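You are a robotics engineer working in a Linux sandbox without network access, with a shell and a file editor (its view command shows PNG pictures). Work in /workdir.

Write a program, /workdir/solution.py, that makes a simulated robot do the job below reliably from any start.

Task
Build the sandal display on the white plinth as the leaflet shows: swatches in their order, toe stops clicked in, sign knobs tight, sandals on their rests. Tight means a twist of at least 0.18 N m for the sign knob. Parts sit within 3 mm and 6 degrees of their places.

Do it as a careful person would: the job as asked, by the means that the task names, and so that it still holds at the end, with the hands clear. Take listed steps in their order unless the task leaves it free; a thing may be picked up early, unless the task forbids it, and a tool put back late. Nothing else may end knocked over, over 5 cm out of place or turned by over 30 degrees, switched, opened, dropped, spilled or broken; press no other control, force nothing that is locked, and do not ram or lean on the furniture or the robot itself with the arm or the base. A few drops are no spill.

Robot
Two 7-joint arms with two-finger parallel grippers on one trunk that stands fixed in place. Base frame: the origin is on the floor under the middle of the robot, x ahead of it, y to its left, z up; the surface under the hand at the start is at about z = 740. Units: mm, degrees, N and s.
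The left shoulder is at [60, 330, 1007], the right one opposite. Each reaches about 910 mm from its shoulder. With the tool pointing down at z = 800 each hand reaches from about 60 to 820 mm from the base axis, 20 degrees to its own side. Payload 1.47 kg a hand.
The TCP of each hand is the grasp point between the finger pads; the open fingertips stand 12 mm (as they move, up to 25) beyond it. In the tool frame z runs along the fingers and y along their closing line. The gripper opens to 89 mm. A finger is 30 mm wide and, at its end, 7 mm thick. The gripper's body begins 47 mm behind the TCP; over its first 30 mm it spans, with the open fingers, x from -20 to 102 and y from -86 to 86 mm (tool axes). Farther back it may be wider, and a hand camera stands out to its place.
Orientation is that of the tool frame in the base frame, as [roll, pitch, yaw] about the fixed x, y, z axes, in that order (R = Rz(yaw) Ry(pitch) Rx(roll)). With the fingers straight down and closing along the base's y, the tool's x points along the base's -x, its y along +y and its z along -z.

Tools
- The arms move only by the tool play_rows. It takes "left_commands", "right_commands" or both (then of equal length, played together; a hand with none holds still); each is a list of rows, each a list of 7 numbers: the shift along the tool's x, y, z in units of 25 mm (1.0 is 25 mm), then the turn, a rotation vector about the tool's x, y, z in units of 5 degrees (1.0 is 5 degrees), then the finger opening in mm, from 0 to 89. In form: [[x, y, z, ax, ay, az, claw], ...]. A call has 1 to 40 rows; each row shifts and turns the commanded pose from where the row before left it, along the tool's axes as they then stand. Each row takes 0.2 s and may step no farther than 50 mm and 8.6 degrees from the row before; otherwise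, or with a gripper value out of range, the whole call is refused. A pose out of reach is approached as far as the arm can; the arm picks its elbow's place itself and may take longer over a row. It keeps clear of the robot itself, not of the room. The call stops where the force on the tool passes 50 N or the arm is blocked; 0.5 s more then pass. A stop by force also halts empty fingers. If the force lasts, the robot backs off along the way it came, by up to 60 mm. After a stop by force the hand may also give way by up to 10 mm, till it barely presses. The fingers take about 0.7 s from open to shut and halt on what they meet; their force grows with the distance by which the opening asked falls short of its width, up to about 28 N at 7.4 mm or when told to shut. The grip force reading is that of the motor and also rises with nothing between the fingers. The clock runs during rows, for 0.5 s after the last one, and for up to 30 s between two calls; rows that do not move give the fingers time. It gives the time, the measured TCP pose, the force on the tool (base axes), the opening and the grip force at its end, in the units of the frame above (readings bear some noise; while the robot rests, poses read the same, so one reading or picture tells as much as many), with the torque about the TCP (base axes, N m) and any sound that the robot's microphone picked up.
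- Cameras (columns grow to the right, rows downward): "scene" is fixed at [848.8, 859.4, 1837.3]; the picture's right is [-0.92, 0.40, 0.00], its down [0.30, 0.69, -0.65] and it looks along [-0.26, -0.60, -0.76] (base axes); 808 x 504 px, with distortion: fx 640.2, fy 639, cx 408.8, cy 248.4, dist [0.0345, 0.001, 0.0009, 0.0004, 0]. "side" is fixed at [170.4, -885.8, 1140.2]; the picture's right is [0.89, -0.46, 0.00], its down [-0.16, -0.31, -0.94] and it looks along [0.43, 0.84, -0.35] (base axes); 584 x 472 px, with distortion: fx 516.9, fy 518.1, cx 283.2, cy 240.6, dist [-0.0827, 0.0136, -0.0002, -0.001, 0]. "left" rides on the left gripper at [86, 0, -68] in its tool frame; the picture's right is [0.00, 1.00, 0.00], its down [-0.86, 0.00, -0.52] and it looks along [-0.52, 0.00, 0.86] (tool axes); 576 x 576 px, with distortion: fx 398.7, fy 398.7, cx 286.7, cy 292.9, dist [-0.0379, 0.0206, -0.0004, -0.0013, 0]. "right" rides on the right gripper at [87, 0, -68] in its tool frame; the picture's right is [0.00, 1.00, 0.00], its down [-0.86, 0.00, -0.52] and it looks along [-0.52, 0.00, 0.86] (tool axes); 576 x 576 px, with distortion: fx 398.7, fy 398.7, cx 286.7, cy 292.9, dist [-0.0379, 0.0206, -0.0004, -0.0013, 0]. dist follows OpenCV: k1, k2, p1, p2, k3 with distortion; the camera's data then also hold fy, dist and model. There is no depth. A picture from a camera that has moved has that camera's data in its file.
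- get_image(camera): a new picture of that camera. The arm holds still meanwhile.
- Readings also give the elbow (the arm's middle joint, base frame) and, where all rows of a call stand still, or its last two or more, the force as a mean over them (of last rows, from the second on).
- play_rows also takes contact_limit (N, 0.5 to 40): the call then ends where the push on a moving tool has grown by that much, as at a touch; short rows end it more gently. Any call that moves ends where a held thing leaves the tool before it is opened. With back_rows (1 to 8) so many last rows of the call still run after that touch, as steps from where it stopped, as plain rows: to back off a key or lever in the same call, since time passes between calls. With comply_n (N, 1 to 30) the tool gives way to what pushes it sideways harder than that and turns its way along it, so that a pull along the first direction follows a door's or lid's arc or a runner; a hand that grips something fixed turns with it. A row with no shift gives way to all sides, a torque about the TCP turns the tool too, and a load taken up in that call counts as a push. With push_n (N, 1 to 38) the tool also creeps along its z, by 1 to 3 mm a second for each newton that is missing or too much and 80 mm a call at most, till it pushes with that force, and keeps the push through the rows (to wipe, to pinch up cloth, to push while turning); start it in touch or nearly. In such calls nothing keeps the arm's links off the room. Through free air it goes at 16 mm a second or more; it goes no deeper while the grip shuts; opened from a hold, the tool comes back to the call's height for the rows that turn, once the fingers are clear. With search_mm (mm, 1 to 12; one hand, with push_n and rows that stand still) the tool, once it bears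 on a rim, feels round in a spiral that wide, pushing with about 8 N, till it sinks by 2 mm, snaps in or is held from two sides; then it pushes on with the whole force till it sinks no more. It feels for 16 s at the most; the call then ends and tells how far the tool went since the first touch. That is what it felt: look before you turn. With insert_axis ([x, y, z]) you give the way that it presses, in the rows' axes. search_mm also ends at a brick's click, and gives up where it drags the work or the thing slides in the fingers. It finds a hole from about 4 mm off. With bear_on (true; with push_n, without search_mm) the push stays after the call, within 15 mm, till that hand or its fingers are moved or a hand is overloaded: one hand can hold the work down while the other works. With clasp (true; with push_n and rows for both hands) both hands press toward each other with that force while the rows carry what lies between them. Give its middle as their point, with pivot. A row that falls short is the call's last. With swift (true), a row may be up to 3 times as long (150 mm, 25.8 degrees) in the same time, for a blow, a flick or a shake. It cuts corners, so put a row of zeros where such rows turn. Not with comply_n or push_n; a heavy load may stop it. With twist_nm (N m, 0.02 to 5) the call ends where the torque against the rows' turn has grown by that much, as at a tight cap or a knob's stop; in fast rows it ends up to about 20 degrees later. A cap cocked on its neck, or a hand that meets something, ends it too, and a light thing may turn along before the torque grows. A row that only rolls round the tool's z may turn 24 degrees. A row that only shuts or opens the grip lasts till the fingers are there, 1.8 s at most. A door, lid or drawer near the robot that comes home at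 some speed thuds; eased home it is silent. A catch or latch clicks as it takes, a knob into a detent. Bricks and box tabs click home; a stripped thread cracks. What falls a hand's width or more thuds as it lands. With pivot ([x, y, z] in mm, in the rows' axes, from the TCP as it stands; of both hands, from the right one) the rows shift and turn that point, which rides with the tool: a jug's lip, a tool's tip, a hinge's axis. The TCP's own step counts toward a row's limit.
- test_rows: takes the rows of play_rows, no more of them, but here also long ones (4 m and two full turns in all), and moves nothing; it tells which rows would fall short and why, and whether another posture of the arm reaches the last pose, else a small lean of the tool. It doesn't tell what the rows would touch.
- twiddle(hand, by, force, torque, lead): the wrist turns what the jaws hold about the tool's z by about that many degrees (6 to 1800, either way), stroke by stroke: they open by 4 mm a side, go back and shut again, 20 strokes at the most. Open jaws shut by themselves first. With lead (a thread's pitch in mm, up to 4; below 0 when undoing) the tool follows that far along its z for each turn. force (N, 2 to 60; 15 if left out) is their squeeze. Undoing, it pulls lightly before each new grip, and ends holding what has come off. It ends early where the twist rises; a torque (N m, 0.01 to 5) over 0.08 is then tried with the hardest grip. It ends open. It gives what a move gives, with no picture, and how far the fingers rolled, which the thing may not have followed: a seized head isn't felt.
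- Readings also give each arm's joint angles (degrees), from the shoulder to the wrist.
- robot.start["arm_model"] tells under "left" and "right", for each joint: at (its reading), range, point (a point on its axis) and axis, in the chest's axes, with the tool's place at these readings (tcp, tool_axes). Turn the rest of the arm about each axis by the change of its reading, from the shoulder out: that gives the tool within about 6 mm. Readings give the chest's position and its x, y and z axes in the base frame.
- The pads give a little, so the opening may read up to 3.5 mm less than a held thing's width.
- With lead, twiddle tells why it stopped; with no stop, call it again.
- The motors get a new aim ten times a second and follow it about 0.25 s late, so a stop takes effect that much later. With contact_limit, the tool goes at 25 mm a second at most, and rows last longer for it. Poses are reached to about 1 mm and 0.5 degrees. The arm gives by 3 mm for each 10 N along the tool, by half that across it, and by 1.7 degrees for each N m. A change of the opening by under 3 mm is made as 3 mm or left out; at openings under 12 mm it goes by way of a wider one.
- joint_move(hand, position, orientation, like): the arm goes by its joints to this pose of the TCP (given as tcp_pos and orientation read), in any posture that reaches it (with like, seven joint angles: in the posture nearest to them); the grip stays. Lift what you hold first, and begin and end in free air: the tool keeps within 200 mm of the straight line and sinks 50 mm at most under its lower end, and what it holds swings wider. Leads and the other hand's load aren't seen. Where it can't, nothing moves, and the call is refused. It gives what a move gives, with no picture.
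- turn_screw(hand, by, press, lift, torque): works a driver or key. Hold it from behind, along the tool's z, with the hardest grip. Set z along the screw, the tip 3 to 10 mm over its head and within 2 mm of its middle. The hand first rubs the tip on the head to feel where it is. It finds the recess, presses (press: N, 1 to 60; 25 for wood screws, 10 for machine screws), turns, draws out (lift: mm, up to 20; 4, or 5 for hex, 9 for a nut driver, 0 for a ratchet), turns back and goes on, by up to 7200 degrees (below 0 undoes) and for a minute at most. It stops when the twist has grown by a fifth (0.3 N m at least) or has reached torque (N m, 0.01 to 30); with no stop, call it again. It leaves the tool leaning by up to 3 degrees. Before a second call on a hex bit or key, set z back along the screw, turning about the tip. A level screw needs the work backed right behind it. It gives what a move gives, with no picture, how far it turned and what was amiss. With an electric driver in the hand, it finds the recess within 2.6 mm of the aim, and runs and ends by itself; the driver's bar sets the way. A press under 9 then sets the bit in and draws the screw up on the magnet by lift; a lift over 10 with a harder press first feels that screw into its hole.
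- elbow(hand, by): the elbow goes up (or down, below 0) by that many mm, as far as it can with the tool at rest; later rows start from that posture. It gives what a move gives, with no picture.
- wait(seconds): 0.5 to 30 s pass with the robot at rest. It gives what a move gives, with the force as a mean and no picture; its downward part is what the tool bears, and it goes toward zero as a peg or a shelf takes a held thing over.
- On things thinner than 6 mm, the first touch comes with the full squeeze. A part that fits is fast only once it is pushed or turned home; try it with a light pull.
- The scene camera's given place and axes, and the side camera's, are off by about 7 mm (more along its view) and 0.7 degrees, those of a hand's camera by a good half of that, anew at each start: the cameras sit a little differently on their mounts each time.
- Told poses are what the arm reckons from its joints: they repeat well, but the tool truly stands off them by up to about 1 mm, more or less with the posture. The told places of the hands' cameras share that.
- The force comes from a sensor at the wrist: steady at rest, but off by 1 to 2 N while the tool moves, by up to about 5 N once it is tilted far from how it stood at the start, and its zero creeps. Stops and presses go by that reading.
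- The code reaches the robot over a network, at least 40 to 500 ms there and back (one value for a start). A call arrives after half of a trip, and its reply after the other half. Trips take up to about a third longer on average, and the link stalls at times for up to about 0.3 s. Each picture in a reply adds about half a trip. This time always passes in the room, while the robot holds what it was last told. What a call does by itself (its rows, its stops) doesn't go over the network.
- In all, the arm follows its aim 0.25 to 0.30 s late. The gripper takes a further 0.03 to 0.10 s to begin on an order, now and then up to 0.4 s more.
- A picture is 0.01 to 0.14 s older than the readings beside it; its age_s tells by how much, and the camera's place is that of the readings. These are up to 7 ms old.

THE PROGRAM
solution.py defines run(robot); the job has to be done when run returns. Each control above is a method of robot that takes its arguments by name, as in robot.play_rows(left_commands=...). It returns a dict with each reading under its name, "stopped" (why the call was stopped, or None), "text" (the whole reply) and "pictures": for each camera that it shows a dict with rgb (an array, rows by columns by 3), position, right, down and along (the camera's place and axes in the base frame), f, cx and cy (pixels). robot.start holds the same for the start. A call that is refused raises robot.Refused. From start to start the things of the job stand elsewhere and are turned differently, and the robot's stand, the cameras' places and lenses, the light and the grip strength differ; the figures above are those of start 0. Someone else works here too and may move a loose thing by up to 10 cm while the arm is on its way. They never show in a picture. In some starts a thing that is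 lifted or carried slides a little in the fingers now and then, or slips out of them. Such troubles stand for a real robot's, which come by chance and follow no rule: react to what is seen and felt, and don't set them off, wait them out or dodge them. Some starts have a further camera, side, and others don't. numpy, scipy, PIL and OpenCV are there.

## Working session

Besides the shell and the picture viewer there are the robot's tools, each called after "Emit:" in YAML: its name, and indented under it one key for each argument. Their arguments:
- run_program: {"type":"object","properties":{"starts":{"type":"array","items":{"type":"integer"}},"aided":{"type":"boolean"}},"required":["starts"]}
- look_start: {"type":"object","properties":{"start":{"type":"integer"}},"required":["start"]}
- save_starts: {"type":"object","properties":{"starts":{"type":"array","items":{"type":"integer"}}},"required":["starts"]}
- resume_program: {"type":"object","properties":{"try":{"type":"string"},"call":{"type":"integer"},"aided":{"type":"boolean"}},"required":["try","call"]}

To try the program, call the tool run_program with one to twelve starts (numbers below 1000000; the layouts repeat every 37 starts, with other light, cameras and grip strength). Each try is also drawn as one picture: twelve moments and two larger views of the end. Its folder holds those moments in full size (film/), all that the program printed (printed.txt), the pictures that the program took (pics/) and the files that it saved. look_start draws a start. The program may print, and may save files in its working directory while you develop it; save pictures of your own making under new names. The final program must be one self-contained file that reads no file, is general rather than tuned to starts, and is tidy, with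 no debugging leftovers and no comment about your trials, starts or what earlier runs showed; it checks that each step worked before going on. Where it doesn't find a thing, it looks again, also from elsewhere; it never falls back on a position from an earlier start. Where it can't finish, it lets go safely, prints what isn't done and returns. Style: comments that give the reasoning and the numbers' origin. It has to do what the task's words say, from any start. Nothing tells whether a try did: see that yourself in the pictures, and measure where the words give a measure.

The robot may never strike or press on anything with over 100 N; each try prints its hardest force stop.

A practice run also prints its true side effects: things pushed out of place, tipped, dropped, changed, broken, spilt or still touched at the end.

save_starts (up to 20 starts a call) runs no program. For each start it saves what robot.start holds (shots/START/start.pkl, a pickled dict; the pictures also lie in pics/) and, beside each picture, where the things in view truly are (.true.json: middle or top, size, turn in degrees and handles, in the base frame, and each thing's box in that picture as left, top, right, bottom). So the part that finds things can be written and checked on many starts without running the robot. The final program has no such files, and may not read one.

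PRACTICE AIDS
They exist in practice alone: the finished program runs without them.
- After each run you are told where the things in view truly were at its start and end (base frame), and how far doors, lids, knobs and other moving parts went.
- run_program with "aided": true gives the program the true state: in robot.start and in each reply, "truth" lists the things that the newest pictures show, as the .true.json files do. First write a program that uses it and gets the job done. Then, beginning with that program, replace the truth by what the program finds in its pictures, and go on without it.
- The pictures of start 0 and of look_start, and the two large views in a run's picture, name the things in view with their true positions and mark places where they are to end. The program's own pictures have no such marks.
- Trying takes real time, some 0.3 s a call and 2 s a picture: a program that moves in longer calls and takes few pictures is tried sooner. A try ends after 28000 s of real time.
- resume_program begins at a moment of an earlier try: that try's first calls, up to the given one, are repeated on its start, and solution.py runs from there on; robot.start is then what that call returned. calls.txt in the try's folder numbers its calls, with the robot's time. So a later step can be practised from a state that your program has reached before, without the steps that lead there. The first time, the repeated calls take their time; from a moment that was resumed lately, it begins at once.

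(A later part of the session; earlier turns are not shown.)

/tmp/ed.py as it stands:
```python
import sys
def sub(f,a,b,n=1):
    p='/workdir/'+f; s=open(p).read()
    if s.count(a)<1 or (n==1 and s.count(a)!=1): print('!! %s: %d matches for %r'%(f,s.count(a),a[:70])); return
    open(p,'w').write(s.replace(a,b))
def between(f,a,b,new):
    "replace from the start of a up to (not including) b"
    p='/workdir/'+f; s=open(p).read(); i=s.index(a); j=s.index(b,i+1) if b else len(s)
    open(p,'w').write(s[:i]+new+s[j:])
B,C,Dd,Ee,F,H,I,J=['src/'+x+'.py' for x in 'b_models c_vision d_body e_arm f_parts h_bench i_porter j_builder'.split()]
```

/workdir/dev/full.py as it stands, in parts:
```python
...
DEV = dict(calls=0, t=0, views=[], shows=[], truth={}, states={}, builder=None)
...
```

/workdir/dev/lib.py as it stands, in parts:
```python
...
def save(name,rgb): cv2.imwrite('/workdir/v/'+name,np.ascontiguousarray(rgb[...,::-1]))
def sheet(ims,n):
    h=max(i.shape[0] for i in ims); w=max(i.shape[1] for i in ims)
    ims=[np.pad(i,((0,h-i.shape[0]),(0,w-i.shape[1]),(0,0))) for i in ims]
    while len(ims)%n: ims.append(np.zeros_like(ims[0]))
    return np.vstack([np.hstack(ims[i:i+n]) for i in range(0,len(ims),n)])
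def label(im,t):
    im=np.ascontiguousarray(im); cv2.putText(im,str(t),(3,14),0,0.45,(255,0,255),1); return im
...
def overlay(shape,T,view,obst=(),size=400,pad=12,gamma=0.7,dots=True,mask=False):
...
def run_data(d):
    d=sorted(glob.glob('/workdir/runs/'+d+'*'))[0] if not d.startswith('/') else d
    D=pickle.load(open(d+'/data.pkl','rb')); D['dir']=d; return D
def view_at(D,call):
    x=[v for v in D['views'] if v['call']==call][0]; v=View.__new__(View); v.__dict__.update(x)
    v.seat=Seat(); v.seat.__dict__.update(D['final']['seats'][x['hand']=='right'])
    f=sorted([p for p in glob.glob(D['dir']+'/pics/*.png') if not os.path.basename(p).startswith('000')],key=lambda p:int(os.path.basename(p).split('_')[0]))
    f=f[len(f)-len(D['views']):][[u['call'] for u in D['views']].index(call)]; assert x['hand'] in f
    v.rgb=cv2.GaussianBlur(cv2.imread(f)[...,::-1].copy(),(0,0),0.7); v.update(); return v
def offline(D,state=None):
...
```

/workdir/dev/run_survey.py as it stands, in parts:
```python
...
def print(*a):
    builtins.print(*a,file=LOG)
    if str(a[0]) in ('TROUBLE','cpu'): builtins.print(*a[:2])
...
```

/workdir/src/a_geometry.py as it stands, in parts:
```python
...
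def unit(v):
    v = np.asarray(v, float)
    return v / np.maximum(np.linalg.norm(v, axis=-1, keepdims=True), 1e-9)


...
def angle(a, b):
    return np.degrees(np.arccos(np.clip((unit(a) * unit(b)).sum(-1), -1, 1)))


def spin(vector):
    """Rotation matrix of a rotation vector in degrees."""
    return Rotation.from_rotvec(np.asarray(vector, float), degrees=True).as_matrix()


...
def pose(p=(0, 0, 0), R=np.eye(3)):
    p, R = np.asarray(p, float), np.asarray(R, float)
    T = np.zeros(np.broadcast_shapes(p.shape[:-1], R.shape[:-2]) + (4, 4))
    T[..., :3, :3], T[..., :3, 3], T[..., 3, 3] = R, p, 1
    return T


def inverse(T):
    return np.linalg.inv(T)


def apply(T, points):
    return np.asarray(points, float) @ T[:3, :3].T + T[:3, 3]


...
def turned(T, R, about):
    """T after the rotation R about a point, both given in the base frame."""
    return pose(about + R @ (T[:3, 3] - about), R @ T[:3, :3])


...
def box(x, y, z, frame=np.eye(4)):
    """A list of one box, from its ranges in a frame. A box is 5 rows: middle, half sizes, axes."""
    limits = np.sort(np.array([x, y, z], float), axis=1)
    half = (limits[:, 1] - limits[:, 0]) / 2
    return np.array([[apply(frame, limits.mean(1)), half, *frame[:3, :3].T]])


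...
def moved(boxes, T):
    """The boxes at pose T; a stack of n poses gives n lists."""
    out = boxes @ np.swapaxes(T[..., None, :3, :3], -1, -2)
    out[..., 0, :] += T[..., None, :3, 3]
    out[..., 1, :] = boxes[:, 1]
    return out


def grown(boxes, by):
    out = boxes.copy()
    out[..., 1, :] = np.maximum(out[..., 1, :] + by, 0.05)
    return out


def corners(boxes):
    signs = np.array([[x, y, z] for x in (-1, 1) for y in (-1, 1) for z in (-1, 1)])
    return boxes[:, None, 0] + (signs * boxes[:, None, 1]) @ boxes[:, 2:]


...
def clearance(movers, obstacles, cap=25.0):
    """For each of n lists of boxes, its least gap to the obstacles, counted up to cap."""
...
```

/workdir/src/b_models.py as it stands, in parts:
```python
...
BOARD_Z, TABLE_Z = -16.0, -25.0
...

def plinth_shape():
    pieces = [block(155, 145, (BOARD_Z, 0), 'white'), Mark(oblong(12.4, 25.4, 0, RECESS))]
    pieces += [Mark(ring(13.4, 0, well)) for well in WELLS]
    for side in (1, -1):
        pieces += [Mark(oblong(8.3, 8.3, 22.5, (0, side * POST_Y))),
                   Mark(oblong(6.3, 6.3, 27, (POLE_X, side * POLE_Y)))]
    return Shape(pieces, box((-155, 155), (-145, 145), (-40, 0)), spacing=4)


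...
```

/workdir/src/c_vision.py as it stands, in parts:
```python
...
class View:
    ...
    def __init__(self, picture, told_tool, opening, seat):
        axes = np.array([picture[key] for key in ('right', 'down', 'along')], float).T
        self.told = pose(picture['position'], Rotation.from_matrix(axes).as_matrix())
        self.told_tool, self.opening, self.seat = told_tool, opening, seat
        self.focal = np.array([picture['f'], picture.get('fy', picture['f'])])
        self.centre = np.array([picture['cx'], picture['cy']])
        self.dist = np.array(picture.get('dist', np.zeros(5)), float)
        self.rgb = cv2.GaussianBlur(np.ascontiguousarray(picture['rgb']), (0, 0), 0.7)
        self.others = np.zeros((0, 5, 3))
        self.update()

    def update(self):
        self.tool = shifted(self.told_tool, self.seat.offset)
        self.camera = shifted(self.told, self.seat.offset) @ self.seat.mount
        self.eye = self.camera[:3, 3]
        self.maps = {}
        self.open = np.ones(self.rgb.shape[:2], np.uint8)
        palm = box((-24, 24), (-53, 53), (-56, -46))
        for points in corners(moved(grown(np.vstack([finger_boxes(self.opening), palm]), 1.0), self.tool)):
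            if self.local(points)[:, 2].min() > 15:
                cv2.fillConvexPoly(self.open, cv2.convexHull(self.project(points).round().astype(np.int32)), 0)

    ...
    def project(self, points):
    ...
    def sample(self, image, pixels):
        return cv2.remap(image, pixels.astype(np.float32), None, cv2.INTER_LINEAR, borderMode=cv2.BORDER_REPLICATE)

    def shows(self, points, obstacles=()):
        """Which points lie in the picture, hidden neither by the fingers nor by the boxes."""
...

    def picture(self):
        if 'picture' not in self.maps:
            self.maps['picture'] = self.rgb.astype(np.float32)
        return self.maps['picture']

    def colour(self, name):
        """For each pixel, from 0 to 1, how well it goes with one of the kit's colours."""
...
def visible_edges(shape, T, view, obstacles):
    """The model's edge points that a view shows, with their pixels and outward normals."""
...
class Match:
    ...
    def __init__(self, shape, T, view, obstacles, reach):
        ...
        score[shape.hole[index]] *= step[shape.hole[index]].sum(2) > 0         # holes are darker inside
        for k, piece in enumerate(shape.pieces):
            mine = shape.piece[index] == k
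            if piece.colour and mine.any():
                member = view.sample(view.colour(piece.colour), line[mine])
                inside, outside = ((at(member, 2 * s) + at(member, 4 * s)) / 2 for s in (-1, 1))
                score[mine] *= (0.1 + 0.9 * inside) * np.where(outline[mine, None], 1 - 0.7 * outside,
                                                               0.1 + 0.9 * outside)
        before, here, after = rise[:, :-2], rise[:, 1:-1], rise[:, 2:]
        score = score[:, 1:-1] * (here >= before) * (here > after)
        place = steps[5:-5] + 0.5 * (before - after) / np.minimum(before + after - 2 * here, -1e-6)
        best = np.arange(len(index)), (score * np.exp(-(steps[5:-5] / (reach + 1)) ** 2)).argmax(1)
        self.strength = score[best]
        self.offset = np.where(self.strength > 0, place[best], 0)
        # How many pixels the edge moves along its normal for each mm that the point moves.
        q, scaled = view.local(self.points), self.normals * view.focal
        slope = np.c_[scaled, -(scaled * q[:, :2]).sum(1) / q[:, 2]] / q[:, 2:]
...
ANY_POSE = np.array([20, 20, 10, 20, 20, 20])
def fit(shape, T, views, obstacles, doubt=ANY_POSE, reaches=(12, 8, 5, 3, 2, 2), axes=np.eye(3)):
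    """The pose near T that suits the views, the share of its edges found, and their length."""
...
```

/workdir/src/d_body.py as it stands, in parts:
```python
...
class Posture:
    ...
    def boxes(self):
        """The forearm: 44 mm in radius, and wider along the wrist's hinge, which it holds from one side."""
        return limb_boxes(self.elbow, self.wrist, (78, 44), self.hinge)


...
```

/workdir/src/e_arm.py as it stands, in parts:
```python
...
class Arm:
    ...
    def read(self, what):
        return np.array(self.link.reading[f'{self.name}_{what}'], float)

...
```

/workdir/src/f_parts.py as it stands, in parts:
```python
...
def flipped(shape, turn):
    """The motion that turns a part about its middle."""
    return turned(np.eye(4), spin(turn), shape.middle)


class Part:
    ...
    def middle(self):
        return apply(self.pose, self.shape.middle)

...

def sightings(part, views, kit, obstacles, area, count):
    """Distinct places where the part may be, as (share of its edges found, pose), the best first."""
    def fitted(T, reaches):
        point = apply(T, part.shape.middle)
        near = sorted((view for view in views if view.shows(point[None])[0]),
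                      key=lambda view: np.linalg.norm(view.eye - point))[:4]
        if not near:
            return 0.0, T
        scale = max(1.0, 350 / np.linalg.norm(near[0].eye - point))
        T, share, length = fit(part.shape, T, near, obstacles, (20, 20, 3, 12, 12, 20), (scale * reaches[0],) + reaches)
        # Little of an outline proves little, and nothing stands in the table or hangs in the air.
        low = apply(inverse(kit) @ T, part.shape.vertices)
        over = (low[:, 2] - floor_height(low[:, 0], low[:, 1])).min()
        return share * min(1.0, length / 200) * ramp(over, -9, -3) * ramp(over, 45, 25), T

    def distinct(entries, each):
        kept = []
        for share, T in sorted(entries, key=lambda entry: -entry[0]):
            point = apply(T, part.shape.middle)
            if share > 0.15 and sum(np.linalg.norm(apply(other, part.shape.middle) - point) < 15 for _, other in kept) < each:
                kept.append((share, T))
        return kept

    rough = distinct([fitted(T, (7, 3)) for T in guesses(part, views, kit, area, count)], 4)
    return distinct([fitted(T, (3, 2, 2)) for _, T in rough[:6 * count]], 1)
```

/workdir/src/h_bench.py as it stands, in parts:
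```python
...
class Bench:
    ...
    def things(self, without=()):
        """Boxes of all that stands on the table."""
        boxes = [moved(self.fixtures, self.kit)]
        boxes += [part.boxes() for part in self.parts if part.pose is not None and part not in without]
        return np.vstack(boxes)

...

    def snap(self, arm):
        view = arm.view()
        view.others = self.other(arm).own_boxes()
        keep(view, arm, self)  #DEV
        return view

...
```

View /workdir/v/a.png

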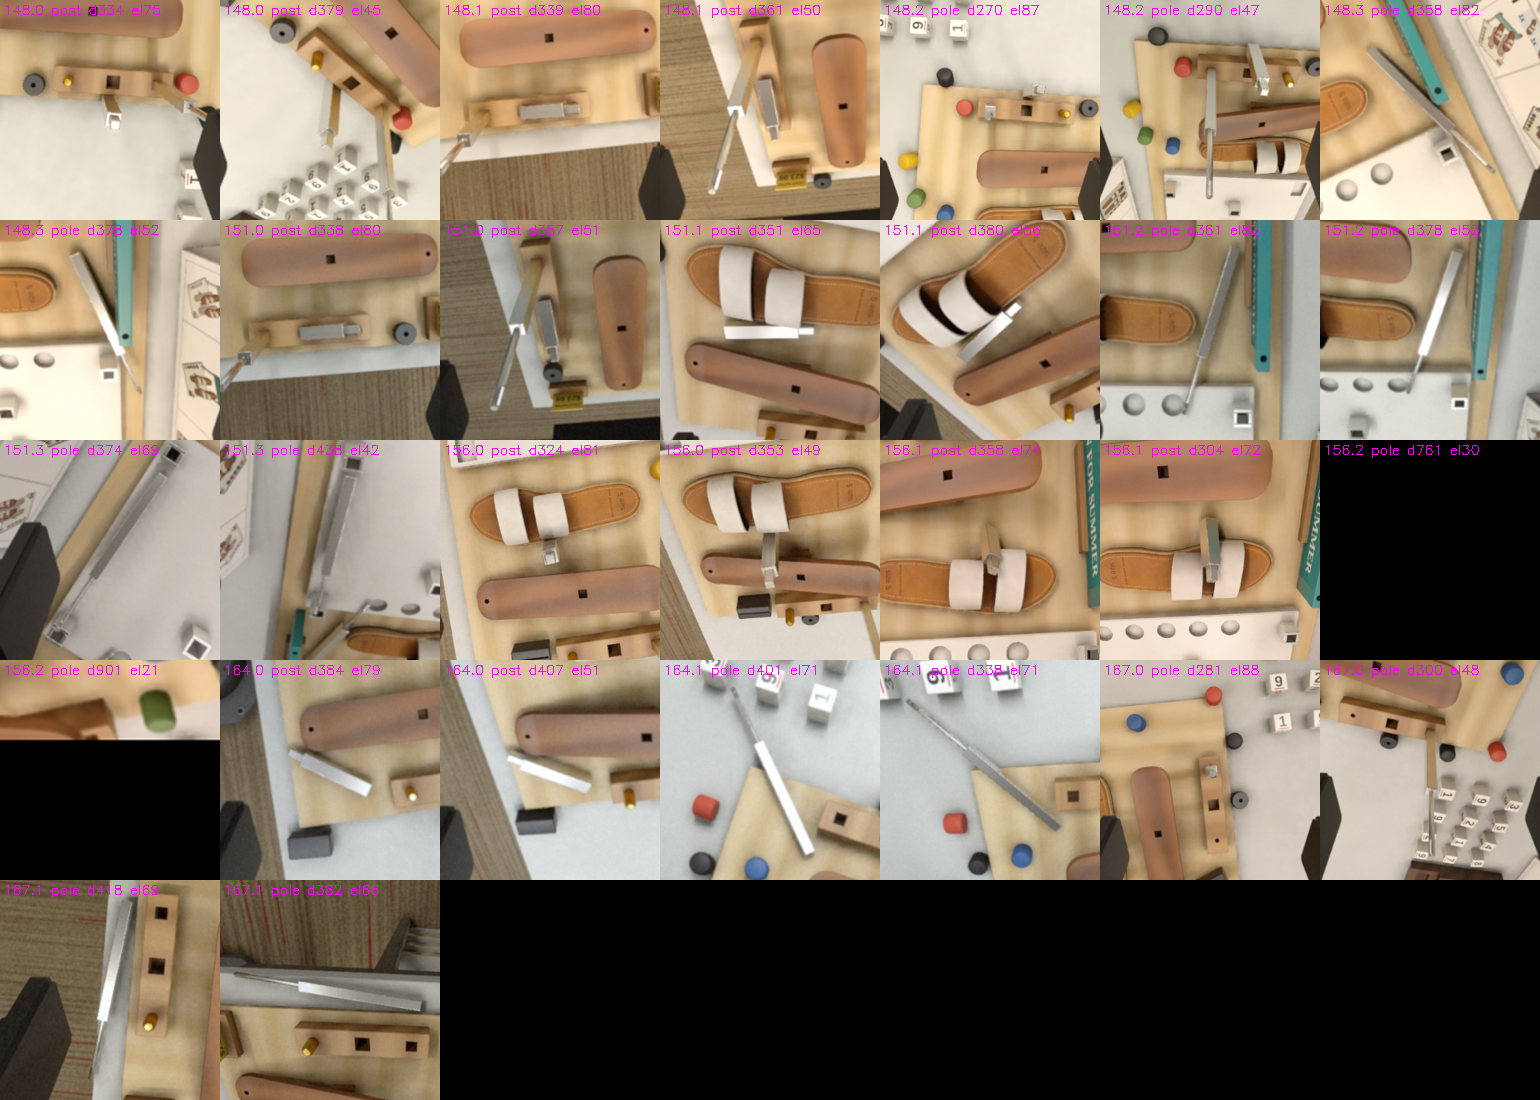

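```bash
cd /workdir; cat > /tmp/e1.py <<'E'
exec(open('/tmp/ed.py').read())
between(F,"def sightings(","    def fitted(",'''def straight_edges(views, shortest, longest):
    """The two ends of each straight edge in space that at least three of the views agree on.

    The blue channel has the most contrast on the wooden board."""
    finder, rays, found = cv2.createLineSegmentDetector(), [], [np.zeros((0, 2, 3))]
    for view in views:
        ends = finder.detect(np.ascontiguousarray(view.rgb[..., 2]))[0].reshape(-1, 2, 2)
        ends = ends[np.linalg.norm(ends[:, 0] - ends[:, 1], axis=1) > 22]
        rays.append(view.rays(ends).reshape(-1, 2, 3))

    def overlap(ends, view, segments):
        """How much of each edge and each segment coincide along the segment, as the view has them."""
        toward = unit(ends - view.eye) - segments[:, None, 0]
        along = segments[:, 1] - segments[:, 0]
        low, high = np.moveaxis(np.sort((toward * along[:, None]).sum(-1) / (along ** 2).sum(1)[:, None], axis=-1), -1, 0)
        return (np.minimum(high, 1) - np.maximum(low, 0)) / (np.maximum(high, 1) - np.minimum(low, 0))

    planes = [unit(np.cross(ends[:, 0], ends[:, 1])) for ends in rays]
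    for a, b in itertools.combinations(range(len(views)), 2):
        depth = ((views[b].eye - views[a].eye) @ planes[b].T)[:, None] / np.einsum('nek,mk->nme', rays[a], planes[b])
        ends = views[a].eye + depth[..., None] * rays[a][:, None]
        length = np.linalg.norm(ends[..., 0, :] - ends[..., 1, :], axis=-1)
        ends = ends[(length > shortest) & (length < longest) & (depth.min(-1) > 60) & (depth.max(-1) < 800)
                    & (np.abs(planes[a] @ planes[b].T) < 0.99) & (overlap(ends, views[b], rays[b]) > 0.45)]
        agreed = np.zeros(len(ends), bool)
        for c in set(range(len(views))) - {a, b}:
            off = np.abs(unit(ends - views[c].eye) @ planes[c].T).max(1) * views[c].focal[0]
            agreed |= ((off < 6) & (overlap(ends[:, None], views[c], rays[c]) > 0.25)).any(1)
        found.append(ends[agreed])
    return np.vstack(found)


def guesses_by_edges(part, views, kit, obstacles, area):
    """Poses, however tilted, that lay a long edge of the part's main box on a straight edge in the views."""
    (middle, half, *axes), shape = part.shape.boxes[0], part.shape
    long = half.argmax()
    frame = pose(middle, np.roll(axes, 2 - long, axis=0).T)            # its z runs along the long edges
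    across, length = np.roll(half, 2 - long)[:2], 2 * half[long]
    edges = straight_edges(views, 0.35 * length, 1.15 * length)
    x, y, z = apply(inverse(kit), edges.mean(1)).T
    edges = edges[(x > area[0][0]) & (x < area[0][1]) & (y > area[1][0]) & (y < area[1][1]) & (z < 200)]
    poses = []
    for (a, b), way, roll in itertools.product(edges, (1, -1), range(0, 360 // part.turns, 30)):
        z = unit(b - a) * way
        y = unit(np.cross(Z, z) + 1e-6 * Y)
        R = np.c_[np.cross(y, z), y, z] @ spin(Z * roll)
        spare = max(length - np.linalg.norm(b - a), 0) / 2
        poses += [pose((a + b) / 2 + R @ (*(across * corner), slide), R) @ inverse(frame)
                  for corner in itertools.product((1, -1), repeat=2) for slide in ((spare, -spare) if spare > 8 else (0,))]
    if not poses:
        return []
    poses = np.array(poses)
    poses = poses[clearance(moved(grown(shape.boxes, -4), poses), obstacles, 1) > 0]
    points = shape.points[shape.sharp][::max(1, shape.sharp.sum() // 120)]
    steps = shape.steps[shape.sharp][::max(1, shape.sharp.sum() // 120)]
    inner = shape.middle + 0.7 * (points - shape.middle)
    score = np.zeros(len(poses))
    for view in views:
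        def pixels(of):
            return view.project(of @ np.swapaxes(poses[:, :3, :3], 1, 2) + poses[:, None, :3, 3])

        blue = np.log(view.picture()[..., 2] + 20)
        gx, gy = cv2.Sobel(blue, -1, 1, 0), cv2.Sobel(blue, -1, 0, 1)
        size = np.hypot(gx, gy) + 0.3
        grain = cv2.GaussianBlur(np.dstack([gx * gx - gy * gy, 2 * gx * gy]) / size[..., None] ** 2, (0, 0), 2)
        at = pixels(points)
        u, v = np.moveaxis(unit(pixels(points + steps) - at), -1, 0)
        score -= (view.sample(grain, at) * np.dstack([u * u - v * v, 2 * u * v])).sum(2).mean(1)
        if part.colour:
            score += 0.5 * view.sample(view.colour(part.colour), pixels(inner)).mean(1)
    log('edges', len(edges), len(poses))  #DEV
    kept = []
    for T in poses[np.argsort(-score)[:3000]]:
        if len(kept) < 40 and all(np.abs(apply(T - other, shape.vertices[::3])).max() > 7 for other in kept):
            kept.append(T)
    return kept


def sightings(part, views, kit, obstacles, area, count):
    """Distinct places where the part may be, as (share of its edges found, pose), the best first."""
''')
E
python /tmp/e1.py; cat > /tmp/t6.py <<'E'
exec(open('/workdir/dev/lib.py').read())
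import time
def log(*a): print('     ',*a)
ims=[]
for d in sorted(glob.glob('runs/026_*')):
    D=run_data(os.path.basename(d)); K=D['final']['kit']
    for k,(name,c,t,lost,first,last,state) in enumerate(D['drops']):
        if not any(w in name for w in sys.argv[1:]) or np.linalg.norm((c-lost)[:2])>250: continue
        D['states'][99]=state; b=offline(D,99); part=[p for p in b.parts if p.name==name][0]
        V=[view_at(D,v['call']) for v in D['views'] if first<v['call']<=last][:3]; x,y,_=apply(inverse(K),lost); area=((x-240,x+240),(y-240,y+240))
        t0=time.time(); things=b.things(); G=guesses_by_edges(part,V,K,things,area); t1=time.time()-t0
        R=[fit(part.shape,T,V,things,ANY_POSE,(7,5,3,2,2)) for T in G]
        cc=corners(part.shape.boxes).reshape(-1,3); cc=(cc.min(0)+cc.max(0))/2
        out=[(round(s,2),i,round(np.linalg.norm(apply(T,cc)-c)),round(angle(T[:3,2],Z))) for i,(T,s,l) in enumerate(R)]; out.sort(reverse=True)
        print(d[-3:],k,name,'tilt',t['tilt'],'%.1fs %.1fs'%(t1,time.time()-t0),[tuple(map(float,o)) for o in out[:2]],'best wrong',[tuple(map(float,o)) for o in out if o[2]>10][:1])
E
python /tmp/t6.py post pole rest sign 2>&1 | cut -c1-200
```

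```text
      edges 100 1144
148 0 long post tilt 0 0.4s 1.5s [(0.63, 0.0, 1.0, 0.0), (0.55, 30.0, 233.0, 89.0)] best wrong [(0.55, 30.0, 233.0, 89.0)]
      edges 131 2804
148 1 short post tilt 64 0.7s 1.5s [(0.58, 12.0, 2.0, 68.0), (0.55, 29.0, 5.0, 65.0)] best wrong [(0.46, 24.0, 12.0, 70.0)]
      edges 42 755
148 2 right sign pole tilt 0 0.3s 1.3s [(0.41, 35.0, 218.0, 95.0), (0.0, 39.0, 331.0, 73.0)] best wrong [(0.41, 35.0, 218.0, 95.0)]
      edges 129 2437
148 3 left sign pole tilt 83 0.6s 1.8s [(0.63, 27.0, 2.0, 83.0), (0.63, 26.0, 2.0, 83.0)] best wrong [(0.61, 34.0, 286.0, 87.0)]
      edges 11 370
148 4 right shoe rest tilt 4 0.2s 2.4s [(0.04, 25.0, 142.0, 62.0), (0.04, 15.0, 122.0, 64.0)] best wrong [(0.04, 25.0, 142.0, 62.0)]
      edges 49 1588
148 6 sign tilt 91 0.5s 1.5s [(0.63, 1.0, 57.0, 88.0), (0.63, 0.0, 57.0, 92.0)] best wrong [(0.63, 1.0, 57.0, 88.0)]
      edges 103 1787
151 0 short post tilt 64 0.5s 1.5s [(0.59, 8.0, 5.0, 66.0), (0.59, 1.0, 5.0, 66.0)] best wrong [(0.46, 5.0, 14.0, 71.0)]
      edges 118 3501
151 1 long post tilt 90 0.5s 1.5s [(0.8, 7.0, 2.0, 89.0), (0.65, 8.0, 28.0, 99.0)] best wrong [(0.65, 8.0, 28.0, 99.0)]
      edges 77 1277
151 2 left sign pole tilt 86 0.4s 1.6s [(0.7, 0.0, 1.0, 86.0), (0.69, 5.0, 1.0, 86.0)] best wrong [(0.51, 36.0, 81.0, 91.0)]
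      edges 113 3176
151 3 right sign pole tilt 83 0.7s 1.9s [(0.7, 20.0, 392.0, 93.0), (0.68, 13.0, 392.0, 90.0)] best wrong [(0.7, 20.0, 392.0, 93.0)]
      edges 30 1086
151 4 sign tilt 90 0.4s 2.2s [(0.83, 1.0, 1.0, 91.0), (0.83, 0.0, 1.0, 89.0)] best wrong [(0.59, 7.0, 22.0, 91.0)]
      edges 130 2417
156 0 long post tilt 0 0.5s 1.8s [(0.5, 23.0, 114.0, 93.0), (0.44, 35.0, 107.0, 97.0)] best wrong [(0.5, 23.0, 114.0, 93.0)]
      edges 52 1071
156 1 short post tilt 52 0.3s 1.2s [(0.49, 6.0, 149.0, 88.0), (0.48, 34.0, 143.0, 90.0)] best wrong [(0.49, 6.0, 149.0, 88.0)]
      edges 45 1234
156 4 sign tilt 103 0.4s 2.1s [(0.7, 14.0, 1.0, 101.0), (0.69, 31.0, 1.0, 78.0)] best wrong [(0.6, 13.0, 38.0, 90.0)]
      edges 62 852
164 0 long post tilt 90 0.3s 1.5s [(0.62, 0.0, 2.0, 90.0), (0.61, 2.0, 2.0, 89.0)] best wrong [(0.49, 5.0, 17.0, 89.0)]
      edges 46 969
164 1 right sign pole tilt 90 0.3s 1.7s [(0.58, 27.0, 71.0, 90.0), (0.58, 7.0, 1.0, 90.0)] best wrong [(0.58, 27.0, 71.0, 90.0)]
      edges 36 2634
164 2 left shoe rest tilt 10 0.6s 2.7s [(0.76, 0.0, 2.0, 9.0), (0.43, 7.0, 40.0, 30.0)] best wrong [(0.43, 7.0, 40.0, 30.0)]
      edges 63 2012
164 4 sign tilt 79 0.6s 2.5s [(0.73, 5.0, 1.0, 101.0), (0.73, 4.0, 1.0, 79.0)] best wrong [(0.62, 7.0, 42.0, 90.0)]
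      edges 44 608
167 0 right sign pole tilt 0 0.2s 1.3s [(0.32, 22.0, 209.0, 93.0), (0.3, 34.0, 186.0, 90.0)] best wrong [(0.32, 22.0, 209.0, 93.0)]
      edges 72 835
167 1 left sign pole tilt 90 0.3s 1.7s [(0.68, 19.0, 2.0, 90.0), (0.66, 21.0, 2.0, 89.0)] best wrong [(0.62, 29.0, 257.0, 90.0)]
      edges 20 1645
167 2 right shoe rest tilt 60 0.4s 2.3s [(0.09, 6.0, 102.0, 172.0), (0.09, 0.0, 101.0, 172.0)] best wrong [(0.09, 6.0, 102.0, 172.0)]
      edges 42 1200
167 4 sign tilt 72 0.4s 2.1s [(0.75, 1.0, 1.0, 73.0), (0.75, 0.0, 1.0, 107.0)] best wrong [(0.52, 17.0, 22.0, 122.0)]
```

```bash
cd /workdir; cat > /tmp/e1.py <<'E'
exec(open('/tmp/ed.py').read())
sub(C,'''        self.others = np.zeros((0, 5, 3))
        self.update()
''','''        self.others = np.zeros((0, 5, 3))      # the other arm, where it may be in the way
        self.update()
''')
sub(C,'''        self.maps = {}
        self.open =''','''        self.maps, self.news = {}, None
        self.open =''')
sub(C,'''    def picture(self):''','''    def discount(self, things, boxes):
        """From now on, edges that these known things (shape and pose) and boxes account for count little."""
        self.news = np.ones(self.open.shape, np.float32)
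        ends = corners(boxes)[:, [(a, a | bit) for a in range(8) for bit in (1, 2, 4) if not a & bit]].reshape(-1, 2, 3)
        points = np.vstack([np.linspace(a, b, int(np.linalg.norm(b - a) / 2) + 2) for a, b in ends])
        pixels = [self.project(points[self.shows(points, grown(boxes, -1.5))])]
        pixels += [visible_edges(shape, T, self, ())[2] for shape, T in things]
        for u, v in np.vstack(pixels).round().astype(int):
            cv2.circle(self.news, (u, v), 3, 0.25, -1)

    def picture(self):''')
sub(C,'''        before, here, after = rise''','''        if view.news is not None:
            score *= at(view.sample(view.news, line), 0)
        before, here, after = rise''')
between(F,"def straight_edges(","    def overlap",'''def straight_edges(views, colour, shortest, longest):
    """The two ends of each straight edge in space that at least three of the views agree on."""
    finder, rays, found = cv2.createLineSegmentDetector(), [], [np.zeros((0, 2, 3))]
    for view in views:
        ends = [finder.detect(image)[0] for image in ((view.colour(colour) * 90).astype(np.uint8),) * bool(colour)
                + (view.rgb[..., 0].copy(), view.rgb[..., 2].copy())]
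        ends = np.vstack([lines for lines in ends if lines is not None]).reshape(-1, 2, 2)
        ends = ends[(np.linalg.norm(ends[:, 0] - ends[:, 1], axis=1) > 18)
                    & (view.sample(view.news, np.linspace(ends[:, 0], ends[:, 1], 9)).mean(0) > 0.5)]
        rays.append(view.rays(ends).reshape(-1, 2, 3))

''')
sub(F,"edges = straight_edges(views, 0.35","edges = straight_edges(views, part.colour, 0.35")
sub(F,"(0, 0), 2)\n        at = pixels","(0, 0), 2) * view.news[..., None]\n        at = pixels")
sub(F,"return turned(np.eye(4), spin(turn), shape.middle)","return turned(np.eye(4), spin(turn), shape.boxes[0, 0])")
sub(F,'"""The motion that turns a part about its middle."""','"""The motion that turns a part about the middle of its main box."""')
sub(H,'''    def snap(self, arm):''','''    def discount(self, views, without=()):
        """Make the views pass over the edges of all that is known, the table's rim included."""
        things = [(part.shape, part.pose) for part in self.parts if part.pose is not None and part not in without]
        for view in views:
            view.discount(things, moved(np.vstack([self.fixtures[1:], TABLE_TOP]), self.kit))

    def snap(self, arm):''')
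sub(B,"def plinth_shape():","TABLE_TOP = box((-197, 560), (-900, 472), (-55, TABLE_Z))\n\n\ndef plinth_shape():")
E
python /tmp/e1.py; cat > /tmp/t6.py <<'E'
exec(open('/workdir/dev/lib.py').read())
import time
def log(*a): print('     ',*a,end=' ')
ims=[]
for d in sorted(glob.glob('runs/026_*')):
    D=run_data(os.path.basename(d)); K=D['final']['kit']
    for k,(name,c,t,lost,first,last,state) in enumerate(D['drops']):
        if not any(w in name for w in sys.argv[1:]) or np.linalg.norm((c-lost)[:2])>250: continue
        D['states'][99]=state; b=offline(D,99); part=[p for p in b.parts if p.name==name][0]
        V=[view_at(D,v['call']) for v in D['views'] if first<v['call']<=last][:3]; x,y,_=apply(inverse(K),lost); area=((x-240,x+240),(y-240,y+240))
        t0=time.time(); things=b.things(); b.discount(V); G=guesses_by_edges(part,V,K,things,area); t1=time.time()-t0
        R=[fit(part.shape,T,V,things,ANY_POSE,(7,5,3,2,2)) for T in G]
        cc=corners(part.shape.boxes).reshape(-1,3); cc=(cc.min(0)+cc.max(0))/2
        out=[(round(s,2),i,round(np.linalg.norm(apply(T,cc)-c)),round(angle(T[:3,2],Z))) for i,(T,s,l) in enumerate(R)]; out.sort(reverse=True)
        print(d[-3:],k,name,'tilt',t['tilt'],'%.1fs'%t1,[tuple(map(float,o)) for o in out[:1]],'wrong',[tuple(map(float,o)) for o in out if o[2]>10][:1],'right',[tuple(map(float,o)) for o in out if o[2]<=10][:1])
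        if out and out[0][2]>10: ims+=[label(overlay(part.shape,R[out[0][1]][0],v,things,260,30),'%s.%d'%(d[-3:],k)) for v in V[:2]]
save('a.png',sheet(ims,6))
E
python /tmp/t6.py post pole rest sign 2>&1 | cut -c1-200
```

```text
Traceback (most recent call last):
  File "/tmp/t6.py", line 11, in <module>
    t0=time.time(); things=b.things(); b.discount(V); G=guesses_by_edges(part,V,K,things,area); t1=time.time()-t0
                                                        ~~~~~~~~~~~~~~~~^^^^^^^^^^^^^^^^^^^^^^
  File "/workdir/src/f_parts.py", line 267, in guesses_by_edges
    edges = straight_edges(views, part.colour, 0.35 * length, 1.15 * length)
  File "/workdir/src/f_parts.py", line 232, in straight_edges
    ends = [finder.detect(image)[0] for image in ((view.colour(colour) * 90).astype(np.uint8),) * bool(colour)
                                                   ~~~~~~~~~~~^^^^^^^^
  File "/workdir/src/c_vision.py", line 89, in colour
    self.maps[name] = colour_map(self.picture() / self.seat.white, name)
                      ~~~~~~~~~~^^^^^^^^^^^^^^^^^^^^^^^^^^^^^^^^^^^^^^^^
  File "/workdir/src/c_vision.py", line 111, in colour_map
    return {'blue': lambda: ramp(w, -0.13, -0.26) * ramp(u, 0.0, -0.12),
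           ~~~~~~~~~~~~~~~~~~~~~~~~~~~~~~~~~~~~~~~~~~~~~~~~~~~~~~~~~~~~~
KeyError: None
```

View /workdir/v/a.png

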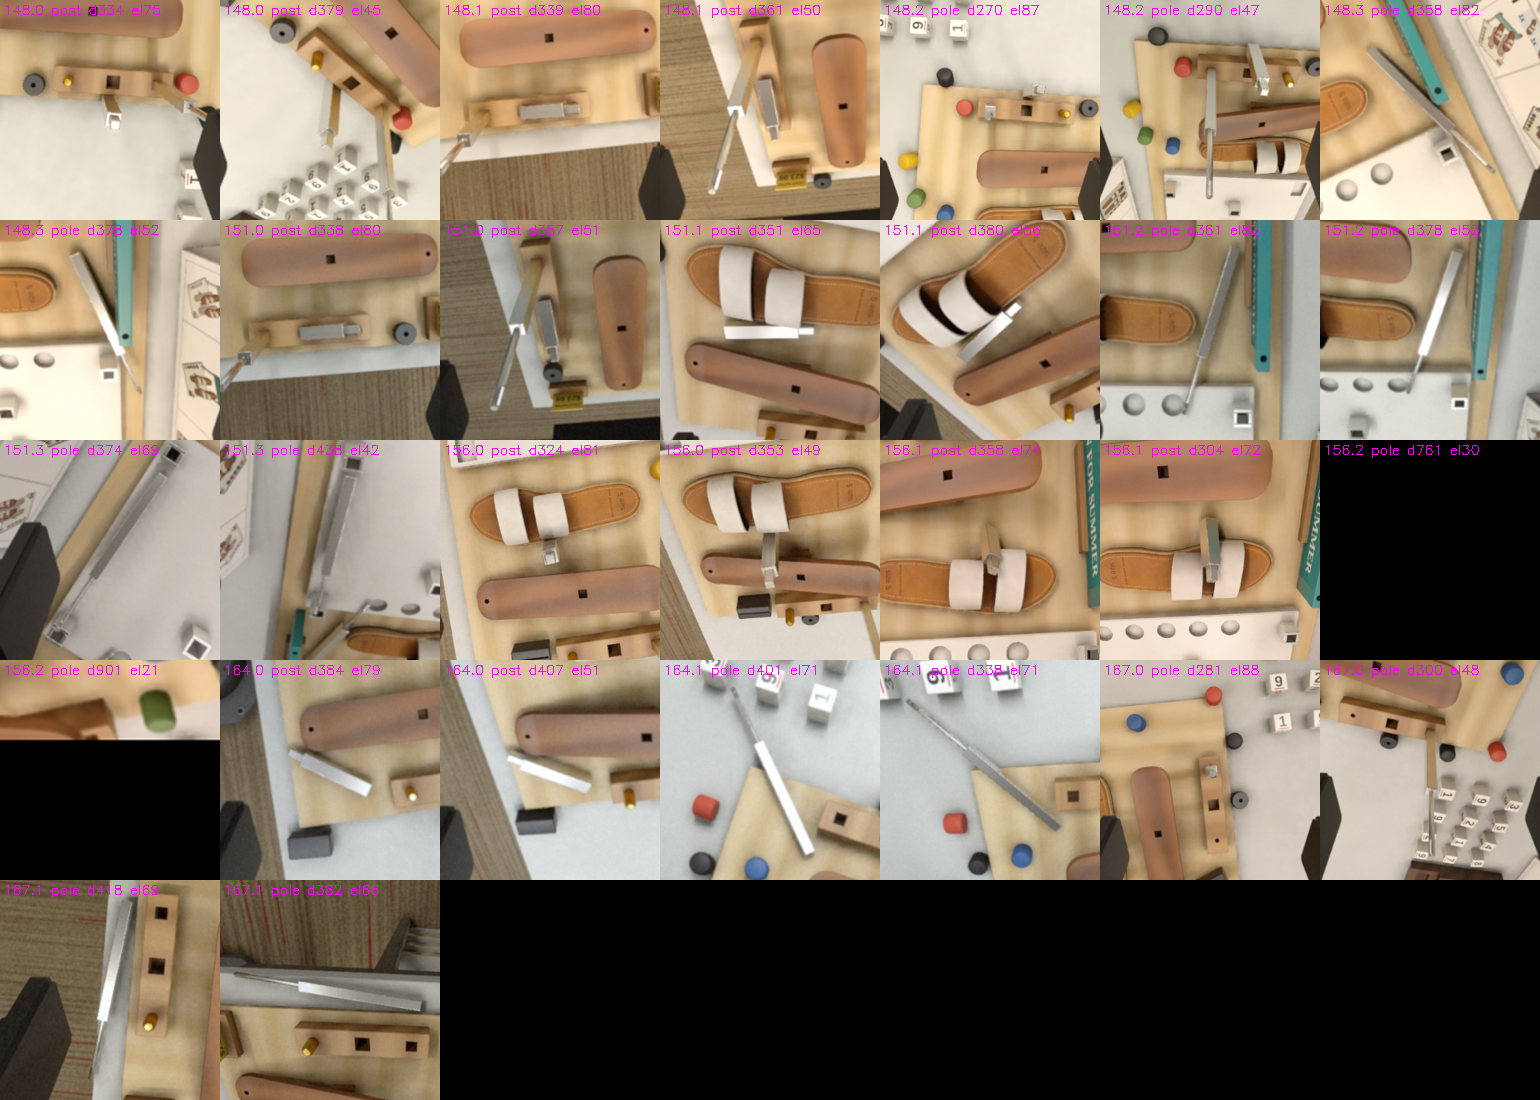

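```bash
cd /workdir; cat > /tmp/e1.py <<'E'
exec(open('/tmp/ed.py').read())
sub(F,'''        ends = [finder.detect(image)[0] for image in ((view.colour(colour) * 90).astype(np.uint8),) * bool(colour)
                + (view.rgb[..., 0].copy(), view.rgb[..., 2].copy())]
''','''        images = [view.rgb[..., 0], view.rgb[..., 2]] + ([view.colour(colour) * 90] if colour else [])
        ends = [finder.detect(image.astype(np.uint8))[0] for image in images]
''')
E
python /tmp/e1.py; python /tmp/t6.py post pole rest sign 2>&1 | cut -c1-200
```

```text
      edges 95 901 148 0 long post tilt 0 0.5s [(0.6, 1.0, 1.0, 0.0)] wrong [(0.55, 36.0, 233.0, 89.0)] right [(0.6, 1.0, 1.0, 0.0)]
      edges 268 5314 148 1 short post tilt 64 1.7s [(0.52, 2.0, 1.0, 63.0)] wrong [(0.44, 38.0, 163.0, 86.0)] right [(0.52, 2.0, 1.0, 63.0)]
      edges 23 506 148 2 right sign pole tilt 0 0.4s [(0.0, 39.0, 406.0, 87.0)] wrong [(0.0, 39.0, 406.0, 87.0)] right []
      edges 345 6333 148 3 left sign pole tilt 83 1.7s [(0.58, 23.0, 2.0, 83.0)] wrong [(0.44, 7.0, 12.0, 84.0)] right [(0.58, 23.0, 2.0, 83.0)]
      edges 22 1064 148 4 right shoe rest tilt 4 0.7s [(0.54, 4.0, 3.0, 26.0)] wrong [(0.34, 13.0, 11.0, 22.0)] right [(0.54, 4.0, 3.0, 26.0)]
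      edges 166 5290 148 6 sign tilt 91 1.8s [(0.7, 3.0, 2.0, 92.0)] wrong [(0.55, 39.0, 60.0, 92.0)] right [(0.7, 3.0, 2.0, 92.0)]
      edges 152 2331 151 0 short post tilt 64 0.7s [(0.55, 7.0, 1.0, 64.0)] wrong [(0.52, 12.0, 155.0, 90.0)] right [(0.55, 7.0, 1.0, 64.0)]
      edges 246 6731 151 1 long post tilt 90 1.2s [(0.76, 2.0, 3.0, 90.0)] wrong [(0.67, 25.0, 218.0, 89.0)] right [(0.76, 2.0, 3.0, 90.0)]
      edges 109 1836 151 2 left sign pole tilt 86 0.7s [(0.68, 24.0, 1.0, 86.0)] wrong [(0.6, 28.0, 70.0, 94.0)] right [(0.68, 24.0, 1.0, 86.0)]
      edges 484 13438 151 3 right sign pole tilt 83 3.0s [(0.69, 32.0, 390.0, 93.0)] wrong [(0.69, 32.0, 390.0, 93.0)] right [(0.47, 34.0, 1.0, 82.0)]
      edges 148 4626 151 4 sign tilt 90 1.5s [(0.82, 33.0, 1.0, 89.0)] wrong [(0.58, 12.0, 22.0, 91.0)] right [(0.82, 33.0, 1.0, 89.0)]
      edges 183 2995 156 0 long post tilt 0 0.8s [(0.3, 0.0, 129.0, 88.0)] wrong [(0.3, 0.0, 129.0, 88.0)] right []
      edges 126 2187 156 1 short post tilt 52 0.7s [(0.65, 7.0, 231.0, 148.0)] wrong [(0.65, 7.0, 231.0, 148.0)] right []
      edges 146 3314 156 4 sign tilt 103 1.4s [(0.72, 22.0, 1.0, 94.0)] wrong [(0.6, 26.0, 39.0, 90.0)] right [(0.72, 22.0, 1.0, 94.0)]
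      edges 107 1699 164 0 long post tilt 90 0.6s [(0.65, 3.0, 3.0, 89.0)] wrong [(0.49, 6.0, 17.0, 89.0)] right [(0.65, 3.0, 3.0, 89.0)]
      edges 141 2902 164 1 right sign pole tilt 90 0.9s [(0.56, 10.0, 1.0, 90.0)] wrong [(0.55, 8.0, 71.0, 91.0)] right [(0.56, 10.0, 1.0, 90.0)]
      edges 55 3663 164 2 left shoe rest tilt 10 1.2s [(0.73, 32.0, 2.0, 9.0)] wrong [(0.44, 15.0, 16.0, 30.0)] right [(0.73, 32.0, 2.0, 9.0)]
      edges 43 1106 164 4 sign tilt 79 0.6s [(0.67, 10.0, 1.0, 102.0)] wrong [(0.58, 11.0, 39.0, 91.0)] right [(0.67, 10.0, 1.0, 102.0)]
      edges 31 132 167 0 right sign pole tilt 0 0.4s [(0.31, 0.0, 209.0, 90.0)] wrong [(0.31, 0.0, 209.0, 90.0)] right []
      edges 87 1083 167 1 left sign pole tilt 90 0.6s [(0.53, 6.0, 2.0, 90.0)] wrong [(0.49, 1.0, 70.0, 90.0)] right [(0.53, 6.0, 2.0, 90.0)]
      edges 18 184 167 2 right shoe rest tilt 60 0.5s [(0.47, 11.0, 2.0, 60.0)] wrong [(0.37, 27.0, 20.0, 61.0)] right [(0.47, 11.0, 2.0, 60.0)]
      edges 74 1520 167 4 sign tilt 72 0.8s [(0.64, 1.0, 1.0, 73.0)] wrong [(0.46, 27.0, 23.0, 92.0)] right [(0.64, 1.0, 1.0, 73.0)]
```

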